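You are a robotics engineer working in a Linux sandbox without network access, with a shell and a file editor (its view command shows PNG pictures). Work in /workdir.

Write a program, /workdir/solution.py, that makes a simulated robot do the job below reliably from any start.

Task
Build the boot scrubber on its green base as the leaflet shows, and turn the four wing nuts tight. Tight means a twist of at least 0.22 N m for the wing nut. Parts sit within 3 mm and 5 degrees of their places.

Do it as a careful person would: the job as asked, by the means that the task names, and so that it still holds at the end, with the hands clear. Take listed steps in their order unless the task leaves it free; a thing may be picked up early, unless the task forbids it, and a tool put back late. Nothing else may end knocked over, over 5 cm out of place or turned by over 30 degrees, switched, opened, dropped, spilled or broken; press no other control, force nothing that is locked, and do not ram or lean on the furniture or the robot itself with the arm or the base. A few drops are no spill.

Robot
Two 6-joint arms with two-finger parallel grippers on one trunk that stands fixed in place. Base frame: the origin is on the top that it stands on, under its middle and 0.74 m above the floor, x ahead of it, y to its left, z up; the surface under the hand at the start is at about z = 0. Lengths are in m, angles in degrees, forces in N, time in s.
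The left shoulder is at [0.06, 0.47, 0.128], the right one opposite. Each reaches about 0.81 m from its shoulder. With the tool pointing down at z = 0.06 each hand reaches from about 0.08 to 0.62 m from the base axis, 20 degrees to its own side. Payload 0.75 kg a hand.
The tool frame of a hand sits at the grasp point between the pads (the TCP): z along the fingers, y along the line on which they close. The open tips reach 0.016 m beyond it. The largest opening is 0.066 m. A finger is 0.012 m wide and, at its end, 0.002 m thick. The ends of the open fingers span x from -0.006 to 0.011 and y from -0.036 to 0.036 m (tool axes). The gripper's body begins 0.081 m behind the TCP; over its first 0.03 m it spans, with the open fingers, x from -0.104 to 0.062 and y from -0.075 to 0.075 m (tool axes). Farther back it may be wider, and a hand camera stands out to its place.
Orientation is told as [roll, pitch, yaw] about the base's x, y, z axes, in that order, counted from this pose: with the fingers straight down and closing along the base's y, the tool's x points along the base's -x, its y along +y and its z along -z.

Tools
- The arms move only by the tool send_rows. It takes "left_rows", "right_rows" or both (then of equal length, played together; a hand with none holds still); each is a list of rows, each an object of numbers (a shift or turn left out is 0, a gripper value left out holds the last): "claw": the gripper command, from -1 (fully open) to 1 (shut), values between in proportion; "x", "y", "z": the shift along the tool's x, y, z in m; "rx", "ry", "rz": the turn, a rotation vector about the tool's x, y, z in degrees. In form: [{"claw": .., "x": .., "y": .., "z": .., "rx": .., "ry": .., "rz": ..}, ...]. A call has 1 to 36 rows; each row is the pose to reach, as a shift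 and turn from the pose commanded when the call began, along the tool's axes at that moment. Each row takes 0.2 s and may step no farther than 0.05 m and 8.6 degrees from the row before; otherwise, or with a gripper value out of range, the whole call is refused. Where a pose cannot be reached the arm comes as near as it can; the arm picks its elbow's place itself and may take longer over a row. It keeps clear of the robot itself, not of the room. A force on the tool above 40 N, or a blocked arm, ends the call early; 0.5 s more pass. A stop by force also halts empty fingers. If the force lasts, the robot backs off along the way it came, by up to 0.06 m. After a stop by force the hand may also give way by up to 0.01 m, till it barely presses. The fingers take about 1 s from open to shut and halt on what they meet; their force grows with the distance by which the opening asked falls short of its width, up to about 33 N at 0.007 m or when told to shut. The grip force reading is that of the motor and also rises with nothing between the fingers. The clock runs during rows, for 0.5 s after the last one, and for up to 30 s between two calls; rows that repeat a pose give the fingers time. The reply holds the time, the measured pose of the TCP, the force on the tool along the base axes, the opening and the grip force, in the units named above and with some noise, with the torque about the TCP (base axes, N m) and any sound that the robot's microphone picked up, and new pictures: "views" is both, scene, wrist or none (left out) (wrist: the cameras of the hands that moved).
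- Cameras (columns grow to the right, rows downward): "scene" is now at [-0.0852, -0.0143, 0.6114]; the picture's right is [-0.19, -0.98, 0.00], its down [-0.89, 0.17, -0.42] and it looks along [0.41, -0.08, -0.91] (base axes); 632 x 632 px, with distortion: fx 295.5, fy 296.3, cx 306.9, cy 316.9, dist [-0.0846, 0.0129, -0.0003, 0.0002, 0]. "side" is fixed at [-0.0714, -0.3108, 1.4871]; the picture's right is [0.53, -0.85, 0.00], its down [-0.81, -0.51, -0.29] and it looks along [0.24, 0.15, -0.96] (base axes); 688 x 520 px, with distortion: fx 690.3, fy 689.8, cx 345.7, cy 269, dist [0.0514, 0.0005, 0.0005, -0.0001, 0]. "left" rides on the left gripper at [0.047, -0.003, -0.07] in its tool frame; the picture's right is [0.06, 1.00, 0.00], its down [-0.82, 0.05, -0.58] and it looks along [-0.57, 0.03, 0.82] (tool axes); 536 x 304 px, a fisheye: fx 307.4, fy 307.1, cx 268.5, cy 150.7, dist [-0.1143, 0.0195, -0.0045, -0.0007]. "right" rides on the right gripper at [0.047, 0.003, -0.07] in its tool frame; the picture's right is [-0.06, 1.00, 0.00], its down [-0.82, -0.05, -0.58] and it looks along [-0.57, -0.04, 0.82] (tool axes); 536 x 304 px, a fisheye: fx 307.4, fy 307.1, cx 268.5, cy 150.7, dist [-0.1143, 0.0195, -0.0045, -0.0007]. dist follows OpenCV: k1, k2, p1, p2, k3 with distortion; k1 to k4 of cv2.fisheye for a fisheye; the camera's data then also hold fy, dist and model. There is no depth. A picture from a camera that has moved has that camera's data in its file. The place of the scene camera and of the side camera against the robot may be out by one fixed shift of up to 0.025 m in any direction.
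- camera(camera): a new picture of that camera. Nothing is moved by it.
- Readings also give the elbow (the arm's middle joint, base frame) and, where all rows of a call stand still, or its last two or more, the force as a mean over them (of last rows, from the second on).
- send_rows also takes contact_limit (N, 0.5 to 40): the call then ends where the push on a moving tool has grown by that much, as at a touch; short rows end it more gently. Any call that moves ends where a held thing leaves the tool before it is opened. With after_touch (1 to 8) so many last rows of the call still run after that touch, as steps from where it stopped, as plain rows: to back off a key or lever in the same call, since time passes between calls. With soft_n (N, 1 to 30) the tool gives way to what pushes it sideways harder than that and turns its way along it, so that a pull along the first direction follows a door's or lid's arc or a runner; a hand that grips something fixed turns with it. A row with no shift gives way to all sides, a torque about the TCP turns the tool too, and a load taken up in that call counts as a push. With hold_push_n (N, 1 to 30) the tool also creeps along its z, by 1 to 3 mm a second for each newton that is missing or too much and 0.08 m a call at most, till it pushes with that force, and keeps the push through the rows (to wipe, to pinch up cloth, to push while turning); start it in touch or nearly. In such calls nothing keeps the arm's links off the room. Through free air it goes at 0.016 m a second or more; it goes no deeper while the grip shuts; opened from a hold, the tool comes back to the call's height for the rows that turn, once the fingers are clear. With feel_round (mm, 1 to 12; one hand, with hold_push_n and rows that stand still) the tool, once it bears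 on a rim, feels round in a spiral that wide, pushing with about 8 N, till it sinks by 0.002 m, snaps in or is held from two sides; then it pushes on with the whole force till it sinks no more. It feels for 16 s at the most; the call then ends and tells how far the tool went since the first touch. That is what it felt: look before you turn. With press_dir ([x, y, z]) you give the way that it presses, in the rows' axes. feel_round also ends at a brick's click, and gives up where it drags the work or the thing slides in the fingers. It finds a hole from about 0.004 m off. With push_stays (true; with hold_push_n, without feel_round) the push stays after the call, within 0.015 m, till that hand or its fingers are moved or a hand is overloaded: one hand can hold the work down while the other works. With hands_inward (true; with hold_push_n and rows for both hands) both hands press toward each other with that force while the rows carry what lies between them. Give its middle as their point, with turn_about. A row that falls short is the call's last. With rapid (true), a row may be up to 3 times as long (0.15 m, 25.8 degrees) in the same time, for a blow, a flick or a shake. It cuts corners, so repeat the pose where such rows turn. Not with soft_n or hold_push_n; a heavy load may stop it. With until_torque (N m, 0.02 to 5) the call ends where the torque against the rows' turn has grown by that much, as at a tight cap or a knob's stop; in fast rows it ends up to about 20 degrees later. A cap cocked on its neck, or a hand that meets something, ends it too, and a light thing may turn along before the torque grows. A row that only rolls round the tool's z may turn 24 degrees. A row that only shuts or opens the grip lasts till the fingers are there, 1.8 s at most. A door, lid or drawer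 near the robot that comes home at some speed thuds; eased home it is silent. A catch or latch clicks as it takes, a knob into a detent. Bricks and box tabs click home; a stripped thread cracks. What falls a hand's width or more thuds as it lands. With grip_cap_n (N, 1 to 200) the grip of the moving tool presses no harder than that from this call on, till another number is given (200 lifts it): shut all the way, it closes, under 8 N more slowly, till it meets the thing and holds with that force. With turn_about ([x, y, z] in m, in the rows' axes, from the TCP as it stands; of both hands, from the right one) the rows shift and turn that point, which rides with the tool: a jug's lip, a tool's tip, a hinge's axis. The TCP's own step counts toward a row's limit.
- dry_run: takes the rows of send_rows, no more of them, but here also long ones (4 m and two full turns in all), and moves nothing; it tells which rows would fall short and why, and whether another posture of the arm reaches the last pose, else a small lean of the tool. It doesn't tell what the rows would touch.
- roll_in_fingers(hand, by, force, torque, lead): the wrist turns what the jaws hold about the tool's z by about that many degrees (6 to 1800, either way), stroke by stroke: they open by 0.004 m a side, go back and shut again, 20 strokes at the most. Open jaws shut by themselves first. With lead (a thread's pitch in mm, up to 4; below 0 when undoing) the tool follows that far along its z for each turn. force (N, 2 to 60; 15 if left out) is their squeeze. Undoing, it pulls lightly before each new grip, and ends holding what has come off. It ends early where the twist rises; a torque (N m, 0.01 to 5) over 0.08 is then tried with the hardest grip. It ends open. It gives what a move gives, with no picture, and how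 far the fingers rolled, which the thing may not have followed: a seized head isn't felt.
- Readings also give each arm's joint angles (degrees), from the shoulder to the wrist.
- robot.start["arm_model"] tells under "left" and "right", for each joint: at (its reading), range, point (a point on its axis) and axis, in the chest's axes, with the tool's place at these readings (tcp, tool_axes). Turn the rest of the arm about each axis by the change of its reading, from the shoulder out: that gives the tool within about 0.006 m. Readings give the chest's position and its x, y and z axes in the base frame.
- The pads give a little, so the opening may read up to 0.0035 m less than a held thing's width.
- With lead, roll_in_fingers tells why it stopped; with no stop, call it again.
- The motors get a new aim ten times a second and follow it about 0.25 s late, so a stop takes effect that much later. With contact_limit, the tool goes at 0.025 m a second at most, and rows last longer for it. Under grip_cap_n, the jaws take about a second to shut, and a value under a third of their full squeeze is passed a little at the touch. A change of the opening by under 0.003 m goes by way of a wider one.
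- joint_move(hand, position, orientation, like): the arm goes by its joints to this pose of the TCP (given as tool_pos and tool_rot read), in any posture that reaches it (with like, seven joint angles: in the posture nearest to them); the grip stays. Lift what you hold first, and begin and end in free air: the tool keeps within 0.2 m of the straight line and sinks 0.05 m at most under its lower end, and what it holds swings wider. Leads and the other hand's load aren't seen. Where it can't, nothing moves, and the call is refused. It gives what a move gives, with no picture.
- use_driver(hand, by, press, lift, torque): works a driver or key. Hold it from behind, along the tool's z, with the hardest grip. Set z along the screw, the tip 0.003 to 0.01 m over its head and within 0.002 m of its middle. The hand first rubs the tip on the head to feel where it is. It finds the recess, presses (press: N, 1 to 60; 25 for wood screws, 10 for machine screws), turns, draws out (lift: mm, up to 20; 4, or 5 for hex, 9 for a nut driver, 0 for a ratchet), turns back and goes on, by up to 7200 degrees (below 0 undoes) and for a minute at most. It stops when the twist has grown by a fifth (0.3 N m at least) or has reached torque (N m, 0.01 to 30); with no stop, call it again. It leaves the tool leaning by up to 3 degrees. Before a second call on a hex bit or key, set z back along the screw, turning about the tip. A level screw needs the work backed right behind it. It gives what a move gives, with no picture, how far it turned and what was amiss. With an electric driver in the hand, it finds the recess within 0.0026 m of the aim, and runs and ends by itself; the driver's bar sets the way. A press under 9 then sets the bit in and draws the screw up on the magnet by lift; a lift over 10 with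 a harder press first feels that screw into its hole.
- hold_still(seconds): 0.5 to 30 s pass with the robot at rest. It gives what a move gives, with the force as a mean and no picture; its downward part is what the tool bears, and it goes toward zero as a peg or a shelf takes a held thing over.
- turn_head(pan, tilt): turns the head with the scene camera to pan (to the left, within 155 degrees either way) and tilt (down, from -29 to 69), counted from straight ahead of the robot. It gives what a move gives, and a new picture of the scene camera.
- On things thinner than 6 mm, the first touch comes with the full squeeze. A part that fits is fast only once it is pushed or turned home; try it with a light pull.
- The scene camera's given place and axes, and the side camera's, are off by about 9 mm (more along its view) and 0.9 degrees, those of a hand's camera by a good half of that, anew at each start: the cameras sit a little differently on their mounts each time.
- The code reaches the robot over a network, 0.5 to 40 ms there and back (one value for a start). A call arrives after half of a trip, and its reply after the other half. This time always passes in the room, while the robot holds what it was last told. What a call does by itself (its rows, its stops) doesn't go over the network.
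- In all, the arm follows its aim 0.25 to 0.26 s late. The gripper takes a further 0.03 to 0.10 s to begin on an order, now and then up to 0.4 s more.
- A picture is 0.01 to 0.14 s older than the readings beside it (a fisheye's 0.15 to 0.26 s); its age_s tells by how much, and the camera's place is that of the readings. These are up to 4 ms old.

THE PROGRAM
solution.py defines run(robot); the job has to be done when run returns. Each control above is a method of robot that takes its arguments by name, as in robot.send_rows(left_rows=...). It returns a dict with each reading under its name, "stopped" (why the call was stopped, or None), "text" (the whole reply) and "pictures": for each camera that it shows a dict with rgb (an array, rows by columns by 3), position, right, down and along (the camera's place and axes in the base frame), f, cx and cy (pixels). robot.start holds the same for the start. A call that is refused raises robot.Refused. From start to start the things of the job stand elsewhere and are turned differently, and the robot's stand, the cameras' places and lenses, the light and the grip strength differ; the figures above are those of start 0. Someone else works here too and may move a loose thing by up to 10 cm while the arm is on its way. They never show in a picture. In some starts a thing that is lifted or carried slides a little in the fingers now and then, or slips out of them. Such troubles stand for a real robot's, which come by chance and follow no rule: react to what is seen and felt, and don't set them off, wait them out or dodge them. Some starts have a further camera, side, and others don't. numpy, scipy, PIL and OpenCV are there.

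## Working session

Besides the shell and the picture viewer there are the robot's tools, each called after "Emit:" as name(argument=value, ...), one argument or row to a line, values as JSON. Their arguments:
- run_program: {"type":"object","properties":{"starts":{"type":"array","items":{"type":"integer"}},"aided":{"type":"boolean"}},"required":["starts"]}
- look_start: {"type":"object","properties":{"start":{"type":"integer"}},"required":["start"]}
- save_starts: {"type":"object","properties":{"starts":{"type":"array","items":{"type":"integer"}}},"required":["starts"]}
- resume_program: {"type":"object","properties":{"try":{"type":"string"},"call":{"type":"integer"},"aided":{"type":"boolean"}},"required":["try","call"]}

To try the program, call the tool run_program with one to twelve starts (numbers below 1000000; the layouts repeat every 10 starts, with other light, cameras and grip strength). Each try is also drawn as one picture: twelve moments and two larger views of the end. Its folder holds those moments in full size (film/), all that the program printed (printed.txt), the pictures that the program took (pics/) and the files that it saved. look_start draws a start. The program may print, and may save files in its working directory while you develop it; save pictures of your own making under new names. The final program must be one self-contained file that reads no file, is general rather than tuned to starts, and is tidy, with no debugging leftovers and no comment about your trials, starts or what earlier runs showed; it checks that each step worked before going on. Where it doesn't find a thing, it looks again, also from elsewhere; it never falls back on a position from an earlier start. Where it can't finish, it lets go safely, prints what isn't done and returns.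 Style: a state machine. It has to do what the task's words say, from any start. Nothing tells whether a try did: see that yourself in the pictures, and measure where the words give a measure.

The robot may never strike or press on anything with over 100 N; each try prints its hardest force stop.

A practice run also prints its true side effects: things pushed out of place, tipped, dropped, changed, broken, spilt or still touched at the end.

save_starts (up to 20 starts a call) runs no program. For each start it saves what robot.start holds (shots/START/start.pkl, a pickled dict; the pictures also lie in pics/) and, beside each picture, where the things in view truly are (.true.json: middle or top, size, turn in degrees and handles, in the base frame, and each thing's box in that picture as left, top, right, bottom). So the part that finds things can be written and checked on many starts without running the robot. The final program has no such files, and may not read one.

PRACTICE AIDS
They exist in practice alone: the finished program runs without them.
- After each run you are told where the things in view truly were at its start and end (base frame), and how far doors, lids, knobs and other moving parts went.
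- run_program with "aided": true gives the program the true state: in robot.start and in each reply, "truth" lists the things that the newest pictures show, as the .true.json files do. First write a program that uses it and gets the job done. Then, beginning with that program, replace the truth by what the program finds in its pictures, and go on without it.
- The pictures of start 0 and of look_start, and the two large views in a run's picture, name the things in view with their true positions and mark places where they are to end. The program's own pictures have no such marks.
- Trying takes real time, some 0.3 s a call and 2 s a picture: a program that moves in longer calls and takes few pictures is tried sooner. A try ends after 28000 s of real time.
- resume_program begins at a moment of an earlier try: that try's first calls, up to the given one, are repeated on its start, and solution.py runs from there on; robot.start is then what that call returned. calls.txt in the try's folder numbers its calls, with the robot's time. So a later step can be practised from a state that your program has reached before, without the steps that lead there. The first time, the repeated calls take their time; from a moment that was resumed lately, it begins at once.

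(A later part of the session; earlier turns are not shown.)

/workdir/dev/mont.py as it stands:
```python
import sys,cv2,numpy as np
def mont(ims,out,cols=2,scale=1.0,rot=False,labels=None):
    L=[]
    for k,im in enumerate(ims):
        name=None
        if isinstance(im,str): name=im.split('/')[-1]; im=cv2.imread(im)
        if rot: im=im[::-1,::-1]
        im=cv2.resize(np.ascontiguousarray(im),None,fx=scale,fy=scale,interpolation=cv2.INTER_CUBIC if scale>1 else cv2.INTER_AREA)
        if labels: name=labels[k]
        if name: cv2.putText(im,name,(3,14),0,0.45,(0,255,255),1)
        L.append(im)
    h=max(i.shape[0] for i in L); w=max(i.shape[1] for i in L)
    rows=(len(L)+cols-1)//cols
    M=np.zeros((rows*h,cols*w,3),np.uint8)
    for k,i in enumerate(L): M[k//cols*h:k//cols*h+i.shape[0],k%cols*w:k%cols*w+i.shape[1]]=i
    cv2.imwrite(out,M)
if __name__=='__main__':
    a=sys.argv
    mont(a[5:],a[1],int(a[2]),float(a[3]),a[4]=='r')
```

```bash
cd /workdir; cat src/m_job.py
```

```text
# ---------------------------------------------------------------- the job, as a state machine

MOST_SETBACKS, MOST_TRIES, MOST_STROKES = 9, 6, 26
PITCH, TIGHT = 1.25 * MM, 0.38


class Builder:
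    """Each state is a method that does one step, checks it and returns the next state.

    get_ready -> choose -> inspect -> grasp -> bring -> align -> insert -> lower -> verify -> choose ...
    A wing nut goes insert -> start_nut -> run_down <-> tighten -> verify. A part that no arm can take
    straight to its seat goes grasp -> lay_down, or inspect -> draw_near. A Setback leads to recover."""

    def __init__(self, robot):
        self.cell = Cell(robot)
        self.bench, self.arms, self.planner = self.cell.bench, self.cell.arms, Planner(self.cell)
        self.ready, self.move, self.surveyed_for = False, None, None
        self.watching, self.arm_error = False, np.zeros(3)
        self.setbacks = self.searches = self.detours = self.tries = 0
        self.nut_grip, self.running_torques = None, []

    def run(self):
        state = self.get_ready
        while state:
            state = self.advance(state)

    def advance(self, state):
        try:
            return state()
        except (Setback, self.cell.robot.Refused, ValueError) as setback:
            print("setback in %s: %s" % (state.__name__, setback))
            self.setbacks += 1
            if state == self.finish:
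                return self.report
            return self.recover if self.setbacks < MOST_SETBACKS else self.give_up

    # -- getting ready and choosing

    def get_ready(self):
        cell, bench = self.cell, self.bench
        for arm in self.arms:
            cell.park(arm, self.setbacks % 2)
            if arm.finger_sighting is None and not cell.sight_fingers(arm):
                raise Setback("the fingers were not seen")
        views = [cell.head_view(pan + 7 * self.setbacks * (-1) ** self.setbacks) for pan in (0, -38, 38)]
        if not bench.find_base(views[0]):
            raise Setback("the base was not found")
        seen = inverse(bench.base.frame) @ views[0].frame
        bench.learn_head(views[0])
        for view in views[1:]:
            bench.place_head(view)
        bench.find_leaflet(views)
        for arm in self.arms:
            if not cell.calibrate(arm):
                raise Setback("the %s arm could not be calibrated" % arm.side)
        cell.adjust()
        views[0].frame, bench.leaflet = bench.base.frame @ seen, []
        bench.learn_head(views[0])
        self.ready, self.setbacks = True, 0
        return self.choose

    def wanted_kinds(self):
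        """The kinds of part that the leaflet's present step still needs."""
        wanted = ([kind for kind in step if self.bench.free_seats(kind)] for step in STEPS)
        return next(filter(None, wanted), [])

    def choose(self):
        kinds = self.wanted_kinds()
        if not kinds:
            return self.finish
        if kinds[0] not in (self.surveyed_for or ()):
            self.cell.survey()
            self.surveyed_for = kinds
        self.detours += 1
        if self.detours > 12:
            self.detours = 0
            raise Setback("no part gets to its seat")
        self.move = self.planner.best_move([part for kind in kinds for part in self.bench.loose(kind)], self.arms)
        return self.inspect if self.move else self.search

    def search(self):
        """Looks for parts from other places: with the arms parked elsewhere, then with the hands' cameras."""
        kinds = self.wanted_kinds()
        self.searches += 1
        if self.searches % 3 == 1:
            self.cell.survey(1)
        elif self.searches % 3 == 2:
            for part in [part for kind in kinds for part in self.bench.loose(kind)]:
                self.bench.rule_out(part)
            self.cell.comb_table(kinds)
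        else:
            self.bench.ruled_out.clear()
            raise Setback("no %s is found that can be taken" % kinds[0].name)
        return self.choose

    # -- taking a part

    def inspect(self):
        """Measures the chosen part with the hand that is to take it."""
        arm, part, other = self.move.arm, self.move.part, self.cell.other(self.move.arm)
        distances = (0.16, 0.2, 0.25, 0.32) if len(part.kind.holes) == 1 else (0.2, 0.25, 0.3, 0.35, 0.42)
        if Crowd(other.bodies()).clearance([part], 0.25) < 0.25:
            self.cell.park(other)
        tried = []
        while len(tried) < 2 and self.cell.go_and_see(arm, part, self.bench.bodies(), distances, (48, 62, 76),
                                                      other.bodies(), part.frame @ self.move.grip.tool, tried=tried):
            if self.bench.pinpoint(arm.look(), part, 0.03):
                self.move = self.planner.best_move([part], [arm], self.move.clearing)
                if self.move is None or self.move.part is not part:
                    return self.choose
                return self.draw_near if self.move.drag else self.grasp
            tried.append(arm.tool)
        self.bench.rule_out(part)
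        if part.kind is not NUT:
            self.surveyed_for = None
        return self.choose

    def grasp(self):
        arm, part, grip = self.move.arm, self.move.part, self.move.grip
        self.cell.travel(arm, backed_off(part.frame @ grip.tool), grip.opening)
        if not self.bench.still_there(arm.look(), part):
            raise Setback("the %s has been moved" % part.kind.name)
        tool = part.frame @ grip.tool
        arm.glide(backed_off(tool, 0.04), 0.05)
        arm.settle(backed_off(tool, 0.04), PAD[None], 1.5 * MM)
        if arm.glide(backed_off(tool, 0.005), 0.03, contact_limit=20):
            raise Setback("the fingers met something")
        arm.glide(tool, 0.015)
        if arm.settle(tool, PAD[None], 0.9 * MM, 2) > 2.6 * MM:
            raise Setback("the fingers did not get down")
        if not -min(4.5 * MM, 0.6 * grip.width) < arm.set_opening(0) - grip.width < 2.5 * MM:
            raise Setback("the fingers did not close on the " + part.kind.name)
        slip = gap(inverse(tool) @ arm.tool, pose()) * (1, 0, 1, 0, 1, 0)
        self.cell.held[arm] = part, inverse(grip.tool @ nudged(pose(), slip))
        arm.load, self.tries = part.kind.mass, 0
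        self.cell.lift_off(arm)
        self.check_hold()
        return self.lay_down if self.move.seat is None else self.bring

    def check_hold(self):
        if self.move.arm.opening < EMPTY:
            raise Setback("the %s has slipped out" % self.move.part.kind.name)

    def tool_for(self, height):
        """The tool's pose that has the held part at the given height over its target."""
        arm = self.move.arm
        tool = raised(self.move.target, height) @ inverse(self.cell.held[arm][1])
        return arm.leaned(tool) if self.move.part.kind is NUT else tool

    def follow_hand(self):
        """Notes where the held part is now; returns its step from the target."""
        part, in_hand = self.cell.held[self.move.arm]
        part.frame = self.move.arm.tool @ in_hand
        return gap(part.frame, self.move.target)

    def let_go(self, opening):
        arm = self.move.arm
        del self.cell.held[arm]
        self.move.part.frame = self.move.target
        arm.set_opening(opening)
        arm.load = 0.0

    def lay_down(self):
        arm = self.move.arm
        self.cell.travel(arm, self.tool_for(0.06))
        self.check_hold()
        if not arm.glide(self.tool_for(0.005), 0.03, free=False, contact_limit=20):
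            arm.glide(self.tool_for(-0.001), 0.015, free=False)
        self.let_go(self.move.grip.opening)
        arm.glide(backed_off(arm.tool, 0.06), 0.06)
        return self.choose

    def draw_near(self):
        raise Setback("not yet")

    # -- setting a part on its pegs

    def peg_top(self):
        """The height over its seat at which the held part meets the pegs."""
        return self.move.part.kind.peg + self.bench.base.frame[2, 3] - self.move.target[2, 3]

    def bring(self):
        """Carries the part to well above its seat, and has the other hand's camera watch the place."""
        arm, part, target = self.move.arm, self.move.part, self.move.target
        lever = norm(carry(self.cell.held[arm][1], Body(part.solids, pose()).corners()) - PAD).max()
        high = self.tool_for(self.planner.hover_height(part.kind, target) + 1.3 * lever * SLIP)
        inward = unit((SHOULDERS[arm.side] - high[:3, 3]) * (1, 1, 0))
        stages = (pose(inward * distance) @ high for distance in np.arange(0, 0.1, 0.01))
        self.cell.travel(arm, next((stage for stage in stages if arm.reaches(stage, 5 * DEG)), high))
        self.check_hold()
        self.follow_hand()
        twists = np.arange(0, 360, 45) * DEG if part.kind is NUT else [0]
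        way = [body for tool in (self.tool_for(0), self.tool_for(self.peg_top()), arm.tool) if arm.reaches(tool, 0)
               for twist in twists
               for body in arm.bodies(joints_for(arm.side, tool) + np.eye(6)[5] * twist, WIDE_OPEN)[2:]]
        other = self.cell.other(arm)
        self.watching = self.cell.go_and_see(other, part, self.bench.bodies() + arm.bodies(),
                                             (0.2, 0.25, 0.3, 0.36, 0.44), (22, 33, 44), way + [part],
                                             also=Body(part.solids, target).corners())
        if not self.watching:
            self.cell.park(other)
        return self.align

    def look_at_work(self):
        """Pictures of the work from both hands, each with the things that it may show."""
        arm = self.move.arm
        views = [arm.look()] + ([self.cell.other(arm).look()] if self.watching else [])
        return list(zip(views, [self.bench.bodies(), self.bench.bodies() + arm.bodies()]))

    def landmarks(self):
        """The base and the parts that the present one is to rest on."""
        level = self.move.target[2, 3]
        return [self.bench.base] + [part for part in self.bench.seated()
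                                    if abs(part.corners()[:, 2].max() - level) < 2 * MM
                                    and norm(part.frame[:3, 3] - self.move.target[:3, 3]) < 0.1]

    def measure_held(self, search=False):
        """Measures the held part against the base with both hands' cameras; returns how well it fits."""
        self.check_hold()
        arm, part, landmarks = self.move.arm, self.move.part, self.landmarks()
        (own, _), *others = sights = self.look_at_work()
        self.follow_hand()
        for view, scene in others:
            fit([(view, body, scene) for body in landmarks], [Belief([view], 1 * MM, 0.2 * DEG)], (4, 3, 2))
        pad, sightings = arm.tool @ pose(PAD - Z * 4 * MM), [(view, part, scene) for view, scene in sights]
        if search and part.kind is NUT:
            search_pose(sightings, pad, (0.005, 0, 0.004, 0, 12 * DEG, 40 * DEG), (MM, 1, MM, 1, 4 * DEG, 4 * DEG))
        elif search:
            search_pose(sightings, pad, (0.014, 0, 0.008, 0, 18 * DEG, 0), (2 * MM, 1, 1.6 * MM, 1, 1.2 * DEG, 1))
        spin = 6 if part.kind is NUT else 0.3
        beliefs = [Belief([own, part, *own.screens], 0.8 * MM, 0.2 * DEG, pad),
                   Belief([part], np.array([3, 0.3, 2]) * MM, np.array([0.5, 3, spin]) * DEG, pad),
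                   *(Belief([view], 0.5 * MM, 0.1 * DEG) for view, _ in others)]
        sightings += [(view, body, scene) for view, scene in sights for body in landmarks]
        support = fit(sightings, beliefs, (6, 4, 3, 2))
        if support[len(sights):, 1].sum() > 40 and share(support[len(sights):]) < 0.3:
            raise Setback("the base is not where it was")
        self.cell.held[arm] = part, inverse(arm.tool) @ part.frame
        self.arm_error = (arm.tool @ arm.mount @ inverse(own.frame) @ part.frame - part.frame)[:3, 3]
        if part.kind is NUT:
            self.move.target = self.move.target @ flat_pose(0, 0, 0, gap(part.frame, self.move.target)[5])
        return share(support[:len(sights)])

    def align(self):
        arm, part = self.move.arm, self.move.part
        self.tries += 1
        if self.tries > MOST_TRIES:
            raise Setback("the %s does not go on" % part.kind.name)
        if self.measure_held(search=True) < 0.33:
            raise Setback("the %s is not seen in the fingers" % part.kind.name)
        way = [self.tool_for(height) for height in (0, self.peg_top() + 0.01)]
        if self.planner.hand_room(arm, Crowd(self.cell.obstacles(arm)), way, arm.opening) < -2.5 * MM:
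            raise Setback("the %s has slid too far in the fingers" % part.kind.name)
        level = self.tool_for(self.follow_hand()[2])
        if arm.reaches(level):
            arm.glide(level, 0.04)
        arm.glide(way[1], 0.04)
        self.measure_held(search=True)
        return self.insert

    def on_pegs(self):
        """Whether the pictures show all the held part's holes below the tops of the pegs."""
        part = self.move.part
        if self.measure_held() < 0.5:
            self.measure_held(search=True)
        miss = carry(part.frame, part.kind.holes) - carry(raised(self.move.target, self.peg_top()), part.kind.holes)
        return miss[:, 2].max() < -2.5 * MM and norm(miss[:, :2]).max() < 3.5 * MM

    def feel_around(self, height, radius):
        """Rubs the part over the pegs in a spiral, so that the soft arm drops it in where it fits."""
        arm, tool, centre = self.move.arm, self.tool_for(height), raised(self.move.target, height)
        lever = abs(self.move.part.kind.holes).max() or np.inf
        steps = [radius * np.sin(angle / 8) ** 0.7
                 * np.array([np.cos(angle), np.sin(angle), 0, 0, 0, 0.7 * np.sin(0.6 * angle) / lever])
                 for angle in np.linspace(0, 8 * np.pi, 34, endpoint=False)] + [np.zeros(6)] * 2
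        arm.play([joints_for(arm.side, nudged(centre, step) @ inverse(centre) @ tool) for step in steps], free=False)

    def insert(self):
        arm, part, top = self.move.arm, self.move.part, self.peg_top()
        onward = self.start_nut if part.kind is NUT else self.lower
        arm.glide(self.tool_for(top + 0.005), 0.015)
        arm.glide(self.tool_for(top + 0.002), 0.01)
        arm.settle(self.tool_for(top + 0.002), carry(self.cell.held[arm][1], part.kind.holes), 0.8 * MM, 3)
        arm.glide(self.tool_for(top - 0.0055), 0.008, free=False)
        if self.on_pegs():
            return onward
        self.feel_around(top - 0.005, 3 * MM)
        arm.glide(self.tool_for(top - 0.006), 0.008, free=False)
        if self.on_pegs() or part.kind is NUT:
            return onward
        arm.glide(self.tool_for(top + 0.012), 0.02, free=False)
        return self.align

    def lower(self):
        arm, part = self.move.arm, self.move.part
        for _ in range(4):
            if not arm.glide(self.tool_for(0.003), 0.03, free=False, contact_limit=20):
                arm.glide(self.tool_for(-0.0015), 0.01, free=False)
            if self.measure_held() < 0.5:
                self.measure_held(search=True)
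            height = (carry(part.frame, part.kind.holes) - self.move.target[:3, 3])[:, 2]
            if height.max() < 4 * MM:
                self.let_go(release_opening(self.move.grip))
                return self.verify
            self.feel_around(max(height.mean() - 0.004, -0.001), 1.5 * MM)
        raise Setback("the %s stuck on its way down" % part.kind.name)

    # -- screwing a wing nut on

    def sweep(self, angle, drop, step, **options):
        """Turns the hand clockwise about the stud, from the pose `nut_grip` on, while it sinks by `drop`."""
        arm, axis = self.move.arm, pose(self.move.target[:3, 3] + self.arm_error)
        tools = [axis @ flat_pose(0, 0, -drop * part, -angle * part) @ inverse(axis) @ self.nut_grip
                 for part in np.linspace(0, 1, int(abs(angle) / step) + 2)[1:]]
        self.nut_grip = tools[-1]
        return arm.play([joints_for(arm.side, arm.leaned(tool)) for tool in tools], free=False, **options)

    def grip_on_stud(self, height):
        """The pose that holds the nut as it is turned now, with its foot at the given height over the strip."""
        nut = self.move.arm.tool @ self.cell.held[self.move.arm][1]
        spot = self.move.target[:3, 3] + self.arm_error + Z * (height + 1 * MM)
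        return flat_pose(*spot, yaw_of(nut)) @ self.move.grip.tool

    def start_nut(self):
        """Gives the nut its first turn under a light push, and tries it with a light pull."""
        arm, top = self.move.arm, self.peg_top()
        self.nut_grip = raised(self.move.target, top - 0.0055) @ inverse(self.cell.held[arm][1])
        jammed = self.sweep(LAST_TWIST - arm.reading[5], PITCH, 7.5 * DEG, until_torque=0.25)
        before = arm.tool
        arm.glide(raised(before, 0.006), 0.01, free=False)
        if arm.tool[2, 3] - before[2, 3] < 2.8 * MM and not jammed:
            arm.glide(before, 0.01, free=False)
            self.nut_grip, self.running_torques = self.grip_on_stud(top - 0.005), []
            self.cell.held[arm] = self.move.part, inverse(self.move.grip.tool)
            return self.run_down
        if arm.glide(raised(before, 0.02), 0.02, free=False, contact_limit=20):
            raise Setback("the wing nut has jammed")
        arm.swing([joints_for(arm.side, self.tool_for(top + 0.014))])
        return self.align

    def twist_torque(self):
        return self.move.arm.reply[self.move.arm.side + "_wrist_torque"][2]

    def run_down(self):
        """Takes a new grip half a turn back and turns on, till the nut resists."""
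        arm, grip = self.move.arm, self.move.grip
        while len(self.running_torques) < MOST_STROKES:
            arm.set_opening(0.054)
            self.sweep(-np.pi, 0, 20 * DEG, rapid=True)
            arm.settle(arm.leaned(self.nut_grip), PAD[None], 1.2 * MM, 2)
            if not -4.5 * MM < arm.set_opening(0) - grip.width < 4 * MM:
                raise Setback("the fingers did not close on the wing nut")
            height = (self.nut_grip @ inverse(grip.tool) - self.move.target)[2, 3] - self.arm_error[2] - 1 * MM
            angle = 90 * DEG - arm.reading[5]
            drop = np.clip(PITCH * angle / (2 * np.pi), 0, max(height, 0))
            stopped = self.sweep(angle, drop, 7 * DEG, until_torque=0.2)
            self.running_torques.append(self.twist_torque())
            if stopped:
                self.nut_grip = self.grip_on_stud(max(height - drop, 0))
                return self.tighten
        raise Setback("the wing nut turns without getting tight")

    def tighten(self):
        """Turns on in small steps till the torque stands well above what the wrist's friction shows."""
        arm, start = self.move.arm, self.move.arm.reading[5]
        friction = np.clip(np.median(self.running_torques), 0.08, 0.2)
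        while arm.reading[5] < min(start + 70 * DEG, LAST_TWIST):
            self.sweep(3.5 * DEG, 0, 1.3 * DEG)
            if self.twist_torque() > friction + TIGHT:
                arm.send([arm.aim] * 3)
                if self.twist_torque() > friction + TIGHT - 0.05:
                    self.let_go(0.05)
                    return self.verify
            if arm.reading[5] < joints_for(arm.side, arm.leaned(self.nut_grip))[5] - arm.offsets[5] - 15 * DEG:
                raise Setback("the wrist does not follow")
        return self.run_down

    # -- checking, recovering and ending

    def verify(self):
        """Draws the hand back and sees that the part lies in its seat."""
        arm, part, target = self.move.arm, self.move.part, self.move.target
        clear = raised(arm.tool, self.planner.hover_height(part.kind, target) + 0.01)
        arm.glide(clear if arm.reaches(clear) else arm.leaned(clear), 0.05)
        sights = self.look_at_work()
        sightings = [(view, part, scene) for view, scene in sights]
        if part.kind is NUT:
            search_pose(sightings, target, (MM, MM, 0.004, 0, 0, 90 * DEG), (MM, MM, MM, 1, 1, 4 * DEG))
        beliefs = [Belief([part], 2 * MM, 1.5 * DEG), *(Belief([view], 0.8 * MM, 0.2 * DEG) for view, _ in sights)]
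        sightings += [(view, body, scene) for view, scene in sights for body in self.landmarks()]
        support = fit(sightings, beliefs, (5, 3, 2))
        miss = norm(carry(part.frame, part.kind.holes) - carry(target, part.kind.holes)).max()
        if share(support[:len(sights)]) < 0.25 or miss > 4.5 * MM:
            raise Setback("the %s is not seen in its seat" % part.kind.name)
        part.seat, part.frame = self.move.seat, target
        self.setbacks = self.searches = self.detours = 0
        return self.choose

    def recover(self):
        """Frees the hands, puts down what one of them holds, and has the bench looked at anew."""
        self.surveyed_for = None
        for arm in self.arms:
            self.cell.withdraw(arm)
        if not self.ready:
            return self.get_ready
        for arm, (part, _) in self.cell.held.items():
            spot = self.planner.spot_for(arm, part, self.move.grip, onward=False)
            if spot is None:
                raise Setback("there is no place for the " + part.kind.name)
            self.move = Move(arm, part, self.move.grip, spot)
            self.cell.held[arm] = part, inverse(self.move.grip.tool)
            return self.lay_down
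        return self.choose

    def give_up(self):
        """Lets go of a part that could not be put down in a free place, as low as it can be brought."""
        for arm in list(self.cell.held):
            del self.cell.held[arm]
            low = raised(arm.tool, PAD[2] - arm.tool[2, 3])
            if arm.reaches(low):
                arm.glide(low, 0.03, free=False, contact_limit=15)
            arm.set_opening(arm.opening + 0.012)
        return self.finish

    def finish(self):
        for arm in self.arms:
            self.cell.withdraw(arm)
        for arm in self.arms:
            self.cell.park(arm)
        return self.report

    def report(self):
        left = ["%d x %s" % (len(self.bench.free_seats(kind)), kind.name)
                for step in STEPS for kind in step if self.bench.free_seats(kind)]
        print("not done: " + ", ".join(left) if left else "the boot scrubber is built and its wing nuts are tight")


def run(robot):
    Builder(robot).run()
```

```bash
cd /workdir; cat dev/t22.py; cat dev/lib.py; ls runs | tail -20; ls dev
```

```text
# offline planner check on the true layouts
from t15 import *
BASES=[(.315,-.15),(.265,.1),(.315,-.05),(.315,.15),(.315,.05),(.315,.05),(.315,.15),(.315,.1),(.315,-.15),(.315,.05)]
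LEAF=[(.562,-.422,1.3),(.515,-.239,2),(.563,-.358,2),(.569,-.205,-4),(.555,-.237,3.6),(.566,-.235,2.6),(.568,-.177,1.2),(.556,-.252,4.9),(.574,-.463,1.2),(.527,-.291,4.7)]
class R: pass
def layout(n):
    r=R(); r.start=pickle.load(open('../shots/%d/start.pkl'%n,'rb')); b=Builder(r); B=b.bench
    B.base=Body(BASE,flat_pose(*BASES[n],FEET,0)); B.leaflet=[Body(LEAFLET,flat_pose(*LEAF[n][:2],0,LEAF[n][2]*DEG))]
    T={}
    for f in glob.glob('../shots/%d/pics/*.true.json'%n)+glob.glob('../shots/%d/pics/*.true.json'%(n+10)):
        j=json.load(open(f))
        for t in (j if isinstance(j,list) else j['things']): T[t['name'],round(t['centre'][0],2),round(t['centre'][1],2)]=t
    for t in T.values():
        k=[k for k in SEARCH_ORDER if k.name in t['name']]
        if k and all(norm(p.frame[:2,3]-body_of(t,1).frame[:2,3])>0.02 for p in B.parts): B.parts.append(Part(k[0],body_of(t,1).frame))
    for a in b.arms: a.reading=joints_for(a.side,b.cell.rest_pose(a))
    return b
if __name__=='__main__':
  for n in map(int,sys.argv[1:] or range(10)):
    b=layout(n); B=b.bench; out=[]; t0=time.time()
    for step in STEPS:
        for i in range(12):
            parts=[p for k in step for p in B.loose(k)]
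            if not parts: break
            m=b.planner.best_move(parts,b.arms)
            if m is None:
                out.append('NONE%s'%[(p.kind.name[:3],*p.frame[:2,3].round(3).tolist(),round(yaw_of(p.frame)/DEG)) for p in parts])
                for p in parts: p.seat=B.free_seats(p.kind)[0]; p.frame=B.seat_frame(p.kind,p.seat)
                break
            out.append('%s%s%s%s'%(m.part.kind.name[:3],m.arm.side[0].upper(),'%.0f'%(m.grip.tilt/DEG) if m.grip.tilt else '','' if m.seat is not None else '>(%.2f,%.2f)'%tuple(m.target[:2,3])))
            m.part.frame,m.part.seat=m.target,m.seat
    print(n,len(B.parts),'%.1fs'%(time.time()-t0),' '.join(out))
import glob,pickle,os,sys,json,time
SRC='/workdir/src'
def source(upto='z'):
    return ''.join(open(f).read() for f in sorted(glob.glob(SRC+'/[a-z]_*.py')) if os.path.basename(f)[0]<=upto)
for _f in sorted(glob.glob(SRC+'/[a-z]_*.py')): exec(compile(open(_f).read(),_f,'exec'))
np.set_printoptions(precision=3,suppress=True,linewidth=170)
from mont import mont
def draw(view,bodies,scene,scale=2,reach=2,crop=None,gamma=1.0):
    im=np.clip((view.rgb[...,::-1]/255)**gamma*255,0,255).astype(np.uint8)
    im=cv2.resize(im,None,fx=scale,fy=scale,interpolation=cv2.INTER_CUBIC)
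    for b in bodies:
        e=Edges(view,b,scene)
        if not len(e.points): continue
        off,tr=e.search(reach)
        for p,o,t in zip(e.pixels,off,tr):
            c=(0,255,0) if t>0.25 and abs(o)<0.5 else (0,255,255) if t>0.25 and abs(o)<1 else (0,0,255) if t>0.25 else (255,0,255)
            q=(p+0.5)*scale-0.5
            cv2.circle(im,(int(q[0]*8),int(q[1]*8)),8,c,-1,cv2.LINE_AA,3)
    if crop is not None:
        x0,y0,x1,y1=[max(0,int(c*scale)) for c in crop]; im=im[y0:y1,x0:x1]
    return im
R0=np.diag([-1.,1,-1])
def tool(r,side): return pose(r[side+'_tool_pos'],Rotation.from_euler('xyz',r[side+'_tool_rot'],degrees=True).as_matrix()@R0)
PAL=np.array([(200,200,200),(0,160,0),(60,140,220),(0,0,0),(0,0,255),(0,255,255),(80,80,80),(255,0,255),(255,255,255),(255,120,0),(255,120,0),(255,120,0)],np.uint8)
def pics_of(run):
    """my call counter -> picture file"""
    d='/workdir/runs/'+run; files=sorted((f for f in glob.glob(d+'/pics/*.png') if not os.path.basename(f).startswith('000')),key=lambda f:int(os.path.basename(f).split('_')[0]))
    calls=[int(l.split()[0]) for l in open(d+'/calls.txt') if l.split()[-1] in('camera','turn_head')]
    return dict(zip(calls,files)),len(calls),len(files)
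def load_pic(f):
    p=json.load(open(f[:-4]+'.json')); p['rgb']=cv2.imread(f)[...,::-1]; return p
009_start21
010_start21
011_start4
012_start4
013_start0
013_start4
014_start0
015_start0
016_start0
017_start0
018_start0
019_start7
020_start30
020_start31
020_start33
020_start34
020_start35
020_start36
020_start38
020_start39
ba.py
base4.pkl
base4b.pkl
dbg.py
e1.py
e10.py
e2.py
e3.py
e4.py
e5.py
e6.py
e7.py
e8.py
e9.py
ed.py
exp_head.py
geo.py
kin.py
lib.py
mk.py
mont.py
t1.py
t10.py
t11.py
t12.py
t13.py
t14.py
t15.py
t16.py
t17.py
t18.py
t19.py
t2.py
t20.py
t21.py
t22.py
t23.py
t24.py
t25.py
t3.py
t4.py
t5.py
t6.py
t7.py
t8.py
t9.py
```

```bash
cd /workdir; cp -r src src_020; grep -n "SETBACK\|!!" runs/020_start3*/log.txt | grep -v "stops so far" | cut -c1-230 | head -90
```

```text
runs/020_start30/log.txt:77:[91 206 c6] SETBACK grasp Setback('the red sole brush has been moved') 
runs/020_start30/log.txt:332:[301 679 c16] SETBACK bring Setback('a pose is out of reach') 
runs/020_start30/log.txt:358:[323 741 c17] SETBACK bring Setback('a pose is out of reach') 
runs/020_start30/log.txt:398:[363 848 c22] SETBACK bring Setback('a pose is out of reach') 
runs/020_start30/log.txt:422:[383 895 c24] SETBACK bring Setback('a pose is out of reach') 
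runs/020_start30/log.txt:710:[627 1486 c40] SETBACK search Setback('no spacer tube is found that can be taken') 
runs/020_start30/log.txt:1035:[917 2159 c54] !! send_rows stopped in row 26 (right hand): the torque grew by the amount asked; the commanded pose is {} []
runs/020_start30/log.txt:1092:[961 2226 c56] SETBACK start_nut Refused('row 1 steps farther than a row can; nothing moved') Traceback (most recent call last):
runs/020_start30/log.txt:1164:[1002 2331 c59] SETBACK start_nut Refused('row 1 steps farther than a row can; nothing moved') Traceback (most recent call last):
runs/020_start30/log.txt:1282:[1103 2602 c62] !! send_rows stopped in row 25 (right hand): the torque grew by the amount asked; the commanded pose is {} []
runs/020_start30/log.txt:1347:[1156 2706 c64] SETBACK start_nut Refused('row 1 steps farther than a row can; nothing moved') Traceback (most recent call last):
runs/020_start30/log.txt:1481:[1249 2920 c71] SETBACK start_nut Refused('row 1 steps farther than a row can; nothing moved') Traceback (most recent call last):
runs/020_start30/log.txt:1555:[1294 3039 c73] SETBACK run_down Refused('row 1 steps farther than a row can; nothing moved') Traceback (most recent call last):
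runs/020_start30/log.txt:1645:[1350 3191 c77] SETBACK start_nut Refused('row 1 steps farther than a row can; nothing moved') Traceback (most recent call last):
runs/020_start30/log.txt:1760:[1398 3323 c79] SETBACK start_nut Refused('row 1 steps farther than a row can; nothing moved') Traceback (most recent call last):
runs/020_start30/log.txt:1918:[1469 3473 c84] SETBACK insert Refused('row 1 steps farther than a row can; nothing moved') Traceback (most recent call last):
runs/020_start30/log.txt:2049:[1525 3605 c87] SETBACK align Setback('the wing nut is not seen in the fingers') 
runs/020_start30/log.txt:2141:[1574 3736 c90] SETBACK start_nut Refused('row 1 steps farther than a row can; nothing moved') Traceback (most recent call last):
runs/020_start30/log.txt:2275:[1634 3874 c94] SETBACK align Setback('the wing nut is not seen in the fingers') 
runs/020_start31/log.txt:79:[91 197 c6] !! send_rows  {} ['left hand out of reach, approached as far as the arm can']
runs/020_start31/log.txt:81:[93 199 c6] !! send_rows  {} ['left hand out of reach, approached as far as the arm can']
runs/020_start31/log.txt:83:[95 201 c6] !! send_rows  {} ['left hand out of reach, approached as far as the arm can']
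runs/020_start31/log.txt:85:[97 202 c6] !! send_rows  {} ['left hand out of reach, approached as far as the arm can']
runs/020_start31/log.txt:87:[97 202 c6] SETBACK grasp Setback('the fingers did not get down') 
runs/020_start31/log.txt:103:[113 244 c7] !! send_rows  {} ['left hand out of reach, approached as far as the arm can']
runs/020_start31/log.txt:105:[115 246 c7] !! send_rows  {} ['left hand out of reach, approached as far as the arm can']
runs/020_start31/log.txt:107:[117 248 c7] !! send_rows  {} ['left hand out of reach, approached as far as the arm can']
runs/020_start31/log.txt:109:[119 249 c7] !! send_rows  {} ['left hand out of reach, approached as far as the arm can']
runs/020_start31/log.txt:111:[119 249 c7] SETBACK grasp Setback('the fingers did not get down') 
runs/020_start31/log.txt:123:[130 275 c8] !! send_rows  {} ['left hand out of reach, approached as far as the arm can']
runs/020_start31/log.txt:129:[135 281 c8] !! send_rows  {} ['left hand out of reach, approached as far as the arm can']
runs/020_start31/log.txt:131:[137 283 c8] !! send_rows  {} ['left hand out of reach, approached as far as the arm can']
runs/020_start31/log.txt:133:[139 285 c8] !! send_rows  {} ['left hand out of reach, approached as far as the arm can']
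runs/020_start31/log.txt:135:[141 286 c8] !! send_rows  {} ['left hand out of reach, approached as far as the arm can']
runs/020_start31/log.txt:137:[141 286 c8] SETBACK grasp Setback('the fingers did not get down') 
runs/020_start31/log.txt:149:[152 312 c9] !! send_rows  {} ['left hand out of reach, approached as far as the arm can']
runs/020_start31/log.txt:155:[157 318 c9] !! send_rows  {} ['left hand out of reach, approached as far as the arm can']
runs/020_start31/log.txt:157:[159 320 c9] !! send_rows  {} ['left hand out of reach, approached as far as the arm can']
runs/020_start31/log.txt:159:[161 321 c9] !! send_rows  {} ['left hand out of reach, approached as far as the arm can']
runs/020_start31/log.txt:161:[163 323 c9] !! send_rows  {} ['left hand out of reach, approached as far as the arm can']
runs/020_start31/log.txt:163:[163 323 c9] SETBACK grasp Setback('the fingers did not get down') 
runs/020_start31/log.txt:175:[174 349 c10] !! send_rows  {} ['left hand out of reach, approached as far as the arm can']
runs/020_start31/log.txt:181:[179 355 c10] !! send_rows  {} ['left hand out of reach, approached as far as the arm can']
runs/020_start31/log.txt:183:[181 357 c10] !! send_rows  {} ['left hand out of reach, approached as far as the arm can']
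runs/020_start31/log.txt:185:[183 358 c10] !! send_rows  {} ['left hand out of reach, approached as far as the arm can']
runs/020_start31/log.txt:187:[185 360 c10] !! send_rows  {} ['left hand out of reach, approached as far as the arm can']
runs/020_start31/log.txt:189:[185 360 c10] SETBACK grasp Setback('the fingers did not get down') 
runs/020_start31/log.txt:201:[196 386 c11] !! send_rows  {} ['left hand out of reach, approached as far as the arm can']
runs/020_start31/log.txt:207:[201 392 c11] !! send_rows  {} ['left hand out of reach, approached as far as the arm can']
runs/020_start31/log.txt:209:[203 393 c11] !! send_rows  {} ['left hand out of reach, approached as far as the arm can']
runs/020_start31/log.txt:211:[205 395 c11] !! send_rows  {} ['left hand out of reach, approached as far as the arm can']
runs/020_start31/log.txt:213:[207 397 c11] !! send_rows  {} ['left hand out of reach, approached as far as the arm can']
runs/020_start31/log.txt:215:[207 397 c11] SETBACK grasp Setback('the fingers did not get down') 
runs/020_start31/log.txt:232:[222 428 c12] !! send_rows  {} ['left hand out of reach, approached as far as the arm can']
runs/020_start31/log.txt:234:[224 430 c12] !! send_rows  {} ['left hand out of reach, approached as far as the arm can']
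runs/020_start31/log.txt:236:[226 431 c12] !! send_rows  {} ['left hand out of reach, approached as far as the arm can']
runs/020_start31/log.txt:238:[228 433 c12] !! send_rows  {} ['left hand out of reach, approached as far as the arm can']
runs/020_start31/log.txt:240:[228 433 c12] SETBACK grasp Setback('the fingers did not get down') 
runs/020_start31/log.txt:252:[239 459 c13] !! send_rows  {} ['left hand out of reach, approached as far as the arm can']
runs/020_start31/log.txt:258:[244 465 c13] !! send_rows  {} ['left hand out of reach, approached as far as the arm can']
runs/020_start31/log.txt:260:[246 466 c13] !! send_rows  {} ['left hand out of reach, approached as far as the arm can']
runs/020_start31/log.txt:262:[248 468 c13] !! send_rows  {} ['left hand out of reach, approached as far as the arm can']
runs/020_start31/log.txt:264:[250 470 c13] !! send_rows  {} ['left hand out of reach, approached as far as the arm can']
runs/020_start31/log.txt:266:[250 470 c13] SETBACK grasp Setback('the fingers did not get down') 
runs/020_start31/log.txt:278:[261 496 c15] !! send_rows  {} ['left hand out of reach, approached as far as the arm can']
runs/020_start31/log.txt:284:[266 502 c15] !! send_rows  {} ['left hand out of reach, approached as far as the arm can']
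runs/020_start31/log.txt:286:[268 504 c15] !! send_rows  {} ['left hand out of reach, approached as far as the arm can']
runs/020_start31/log.txt:288:[270 505 c15] !! send_rows  {} ['left hand out of reach, approached as far as the arm can']
runs/020_start31/log.txt:290:[272 507 c15] !! send_rows  {} ['left hand out of reach, approached as far as the arm can']
runs/020_start31/log.txt:292:[272 507 c15] SETBACK grasp Setback('the fingers did not get down') 
runs/020_start33/log.txt:177:[162 316 c8] !! send_rows stopped in row 9 (left hand): the held thing left the tool; the commanded pose is now the  {} []
runs/020_start33/log.txt:178:[162 316 c8] SETBACK bring Setback('the left arm was stopped on its way') 
runs/020_start33/log.txt:197:[228 502 c13] SETBACK search Setback('no red sole brush is found that can be taken') 
runs/020_start33/log.txt:215:[291 678 c17] SETBACK search Setback('no red sole brush is found that can be taken') 
runs/020_start33/log.txt:232:[355 857 c22] SETBACK choose Setback('no part gets to its seat') 
runs/020_start33/log.txt:237:[360 872 c23] SETBACK search Setback('no red sole brush is found that can be taken') 
runs/020_start33/log.txt:255:[421 1040 c28] SETBACK search Setback('no red sole brush is found that can be taken') 
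runs/020_start33/log.txt:273:[484 1217 c34] SETBACK search Setback('no red sole brush is found that can be taken') 
runs/020_start33/log.txt:290:[547 1394 c39] SETBACK choose Setback('no part gets to its seat') 
runs/020_start33/log.txt:295:[552 1408 c39] SETBACK search Setback('no red sole brush is found that can be taken') 
runs/020_start34/log.txt:311:[272 549 c15] !! send_rows stopped in row 12 (left hand): the force on the tool changed by as much as was asked; the  {} []
runs/020_start34/log.txt:814:[685 1418 c38] SETBACK run_down Refused('row 1 steps farther than a row can; nothing moved') Traceback (most recent call last):
runs/020_start34/log.txt:897:[736 1536 c41] SETBACK insert Refused('row 1 steps farther than a row can; nothing moved') Traceback (most recent call last):
runs/020_start34/log.txt:983:[787 1655 c44] SETBACK start_nut Refused('row 1 steps farther than a row can; nothing moved') Traceback (most recent call last):
runs/020_start34/log.txt:1091:[858 1816 c49] SETBACK start_nut Refused('row 1 steps farther than a row can; nothing moved') Traceback (most recent call last):
runs/020_start34/log.txt:1195:[929 1992 c53] SETBACK insert Refused('row 1 steps farther than a row can; nothing moved') Traceback (most recent call last):
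runs/020_start34/log.txt:1281:[981 2121 c56] SETBACK start_nut Refused('row 1 steps farther than a row can; nothing moved') Traceback (most recent call last):
runs/020_start34/log.txt:1394:[1057 2297 c62] SETBACK start_nut Refused('row 1 steps farther than a row can; nothing moved') Traceback (most recent call last):
runs/020_start34/log.txt:1425:[1060 2308 c62] SETBACK lay_down Setback('the right arm was stopped on its way') 
runs/020_start34/log.txt:1459:[1079 2366 c63] SETBACK grasp Setback('the wing nut has been moved') 
```

```bash
cd /workdir; cat dev/t25.py; sed -n 1,40p dev/t15.py; tail -3 runs/020_start3*/log.txt | cut -c1-200
```

```text
from lib import *
class A: pass
def data(s,run='020'):
    M=pickle.load(open('../runs/%s_start%d/moves.pkl'%(run,s),'rb')); D={'left':[],'right':[]}
    for side,(t0,aim0,r0,known),aims,t1,r1,load,stop,free,last,trim,o in M:
        if not(free and not stop and last is not None and known): continue
        a=A(); a.side=side; a.load=load; a.trim=0; band=Arm.lag_band(a,r1)
        path=np.r_[aim0[None],aims]; d=np.diff(path,axis=0)
        # direction of the last net motion of the command
        dr=r1-r0; tail=aims[-1]-path[max(0,len(path)-6)]
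        if abs(last-r1).max()>3*DEG: continue
        sign=np.where((abs(dr)>0.12*DEG)&(np.sign(tail)==np.sign(dr)),np.sign(dr),0)
        D[side].append(np.r_[t1,r1,sign,aims[-1]-r1-np.where(sign>0,band[1],band[0]),np.where(sign>0,trim[1],trim[0])])
    return {k:np.array(v) for k,v in D.items()}
if __name__=='__main__':
  import matplotlib; matplotlib.use('Agg'); import matplotlib.pyplot as plt
  fig,ax=plt.subplots(4,6,figsize=(20,11))
  for i,s in enumerate((35,39)):
    for k,(side,E) in enumerate(data(s).items()):
        for j in range(6):
            for sg,c in((1,'r'),(-1,'b')):
                m=E[:,7+j]==sg; ax[2*i+k,j].plot(E[m,1+j]/DEG if j!=0 or 1 else E[m,0],E[m,13+j]/DEG,c+'.',ms=3)
            ax[2*i+k,j].set_ylim(-1.2,1.2); ax[2*i+k,j].grid(); ax[2*i+k,j].set_title('%d %s J%d'%(s,side,j+1))
  plt.tight_layout(); plt.savefig('../v/a.png',dpi=80)
from lib import *
def body_of(t,flip=0):
    c=np.array(t['centre']); y=t['yaw']*DEG; n=t['name']; z=t['foot_top_z'][0]
    if 'sole' in n: return Body(sole_brush(RED if 'red' in n else BLACK),flat_pose(c[0],c[1],z,y+np.pi/2))
    if 'strip' in n: return Body(COVER_STRIP,flat_pose(c[0],c[1],z,y+np.pi/2))
    if 'side' in n: return Body(SIDE_BRUSH,flat_pose(c[0],c[1],z,y-np.pi/2)@pose((0,-0.0145,0)))
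    return Body({'scraper bar':SCRAPER_BAR,'spacer tube':SPACER_TUBE,'wing nut':WING_NUT}[n],flat_pose(c[0],c[1],z,y+flip*np.pi))
def feats(rgb,table):
    l=np.log((rgb+12)/(table+12)); return np.stack([l.mean(-1),l[...,0]-l[...,1],l[...,1]-l[...,2]],-1)
if __name__=='__main__':
    D={m:[] for m in range(11)}; ims=[]
    for f in sorted(glob.glob('../runs/00[56]_start2*/log.pkl')):
        L=pickle.load(open(f,'rb')); truth=L[0][2]['truth']
        bodies=[body_of(t,1) for t in truth]
        for r in [l[2] for l in L if l[0]=='scene'][:2]:
            v=View(r['pictures']['scene'])
            sc=0
            for b in bodies:
                e=Edges(v,b,bodies)
                if len(e.points):
                    st=np.arange(-20,21,1.); sh=np.array(list(itertools.product(st,st))); sc=sc+e.weight@np.minimum(e.response(e.pixels[:,None]+sh),20)
            a,b=v.rays([v.centre,v.centre+sh[sc.argmax()]]); v.frame=nudged(v.frame,np.r_[0,0,0,np.cross(b,a)])
            fit([v],bodies,bodies,[Belief(v,0.02,2*DEG)],(6,4,3,2))
            print(f[-10:-8],gap(v.frame,v.given)*[1e3,1e3,1e3,57.3,57.3,57.3],v.focal,v.rgb.shape)
            h,w=v.rgb.shape[:2]; px=np.mgrid[:h,:w][::-1].reshape(2,-1).T.astype(float); P=v.on_level(px,0)
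            on=(P[:,0]>0.1)&(P[:,0]<0.48)&(abs(P[:,1])<0.36)
            table=np.median(v.rgb.reshape(-1,3)[on],0); F=feats(v.rgb,table)
            _,M=cast(bodies,v.eye,v.rays(px)); M=M.reshape(h,w)
            for m in range(11):
                k=cv2.erode((M==m).astype(np.uint8),np.ones((2,2)))>0
                if m==0: k&=on.reshape(h,w)&(F[...,1]>-.3)
                D[m].append(F[k][::1 if m else 20])
        ims.append(np.clip(128+F[140:480][...,[2,0,1]]*[-500,0,-500],0,255).astype(np.uint8))
    for m in D:
        d=np.concatenate(D[m])
        if len(d): print(m,len(d),*np.percentile(d,[2,16,50,84,98],axis=0).T.round(2))
    mont([ims[i] for i in (0,2,3,4,6,8)],'../v/m.png',2,1.2)tail: option used in invalid context -- 3
```

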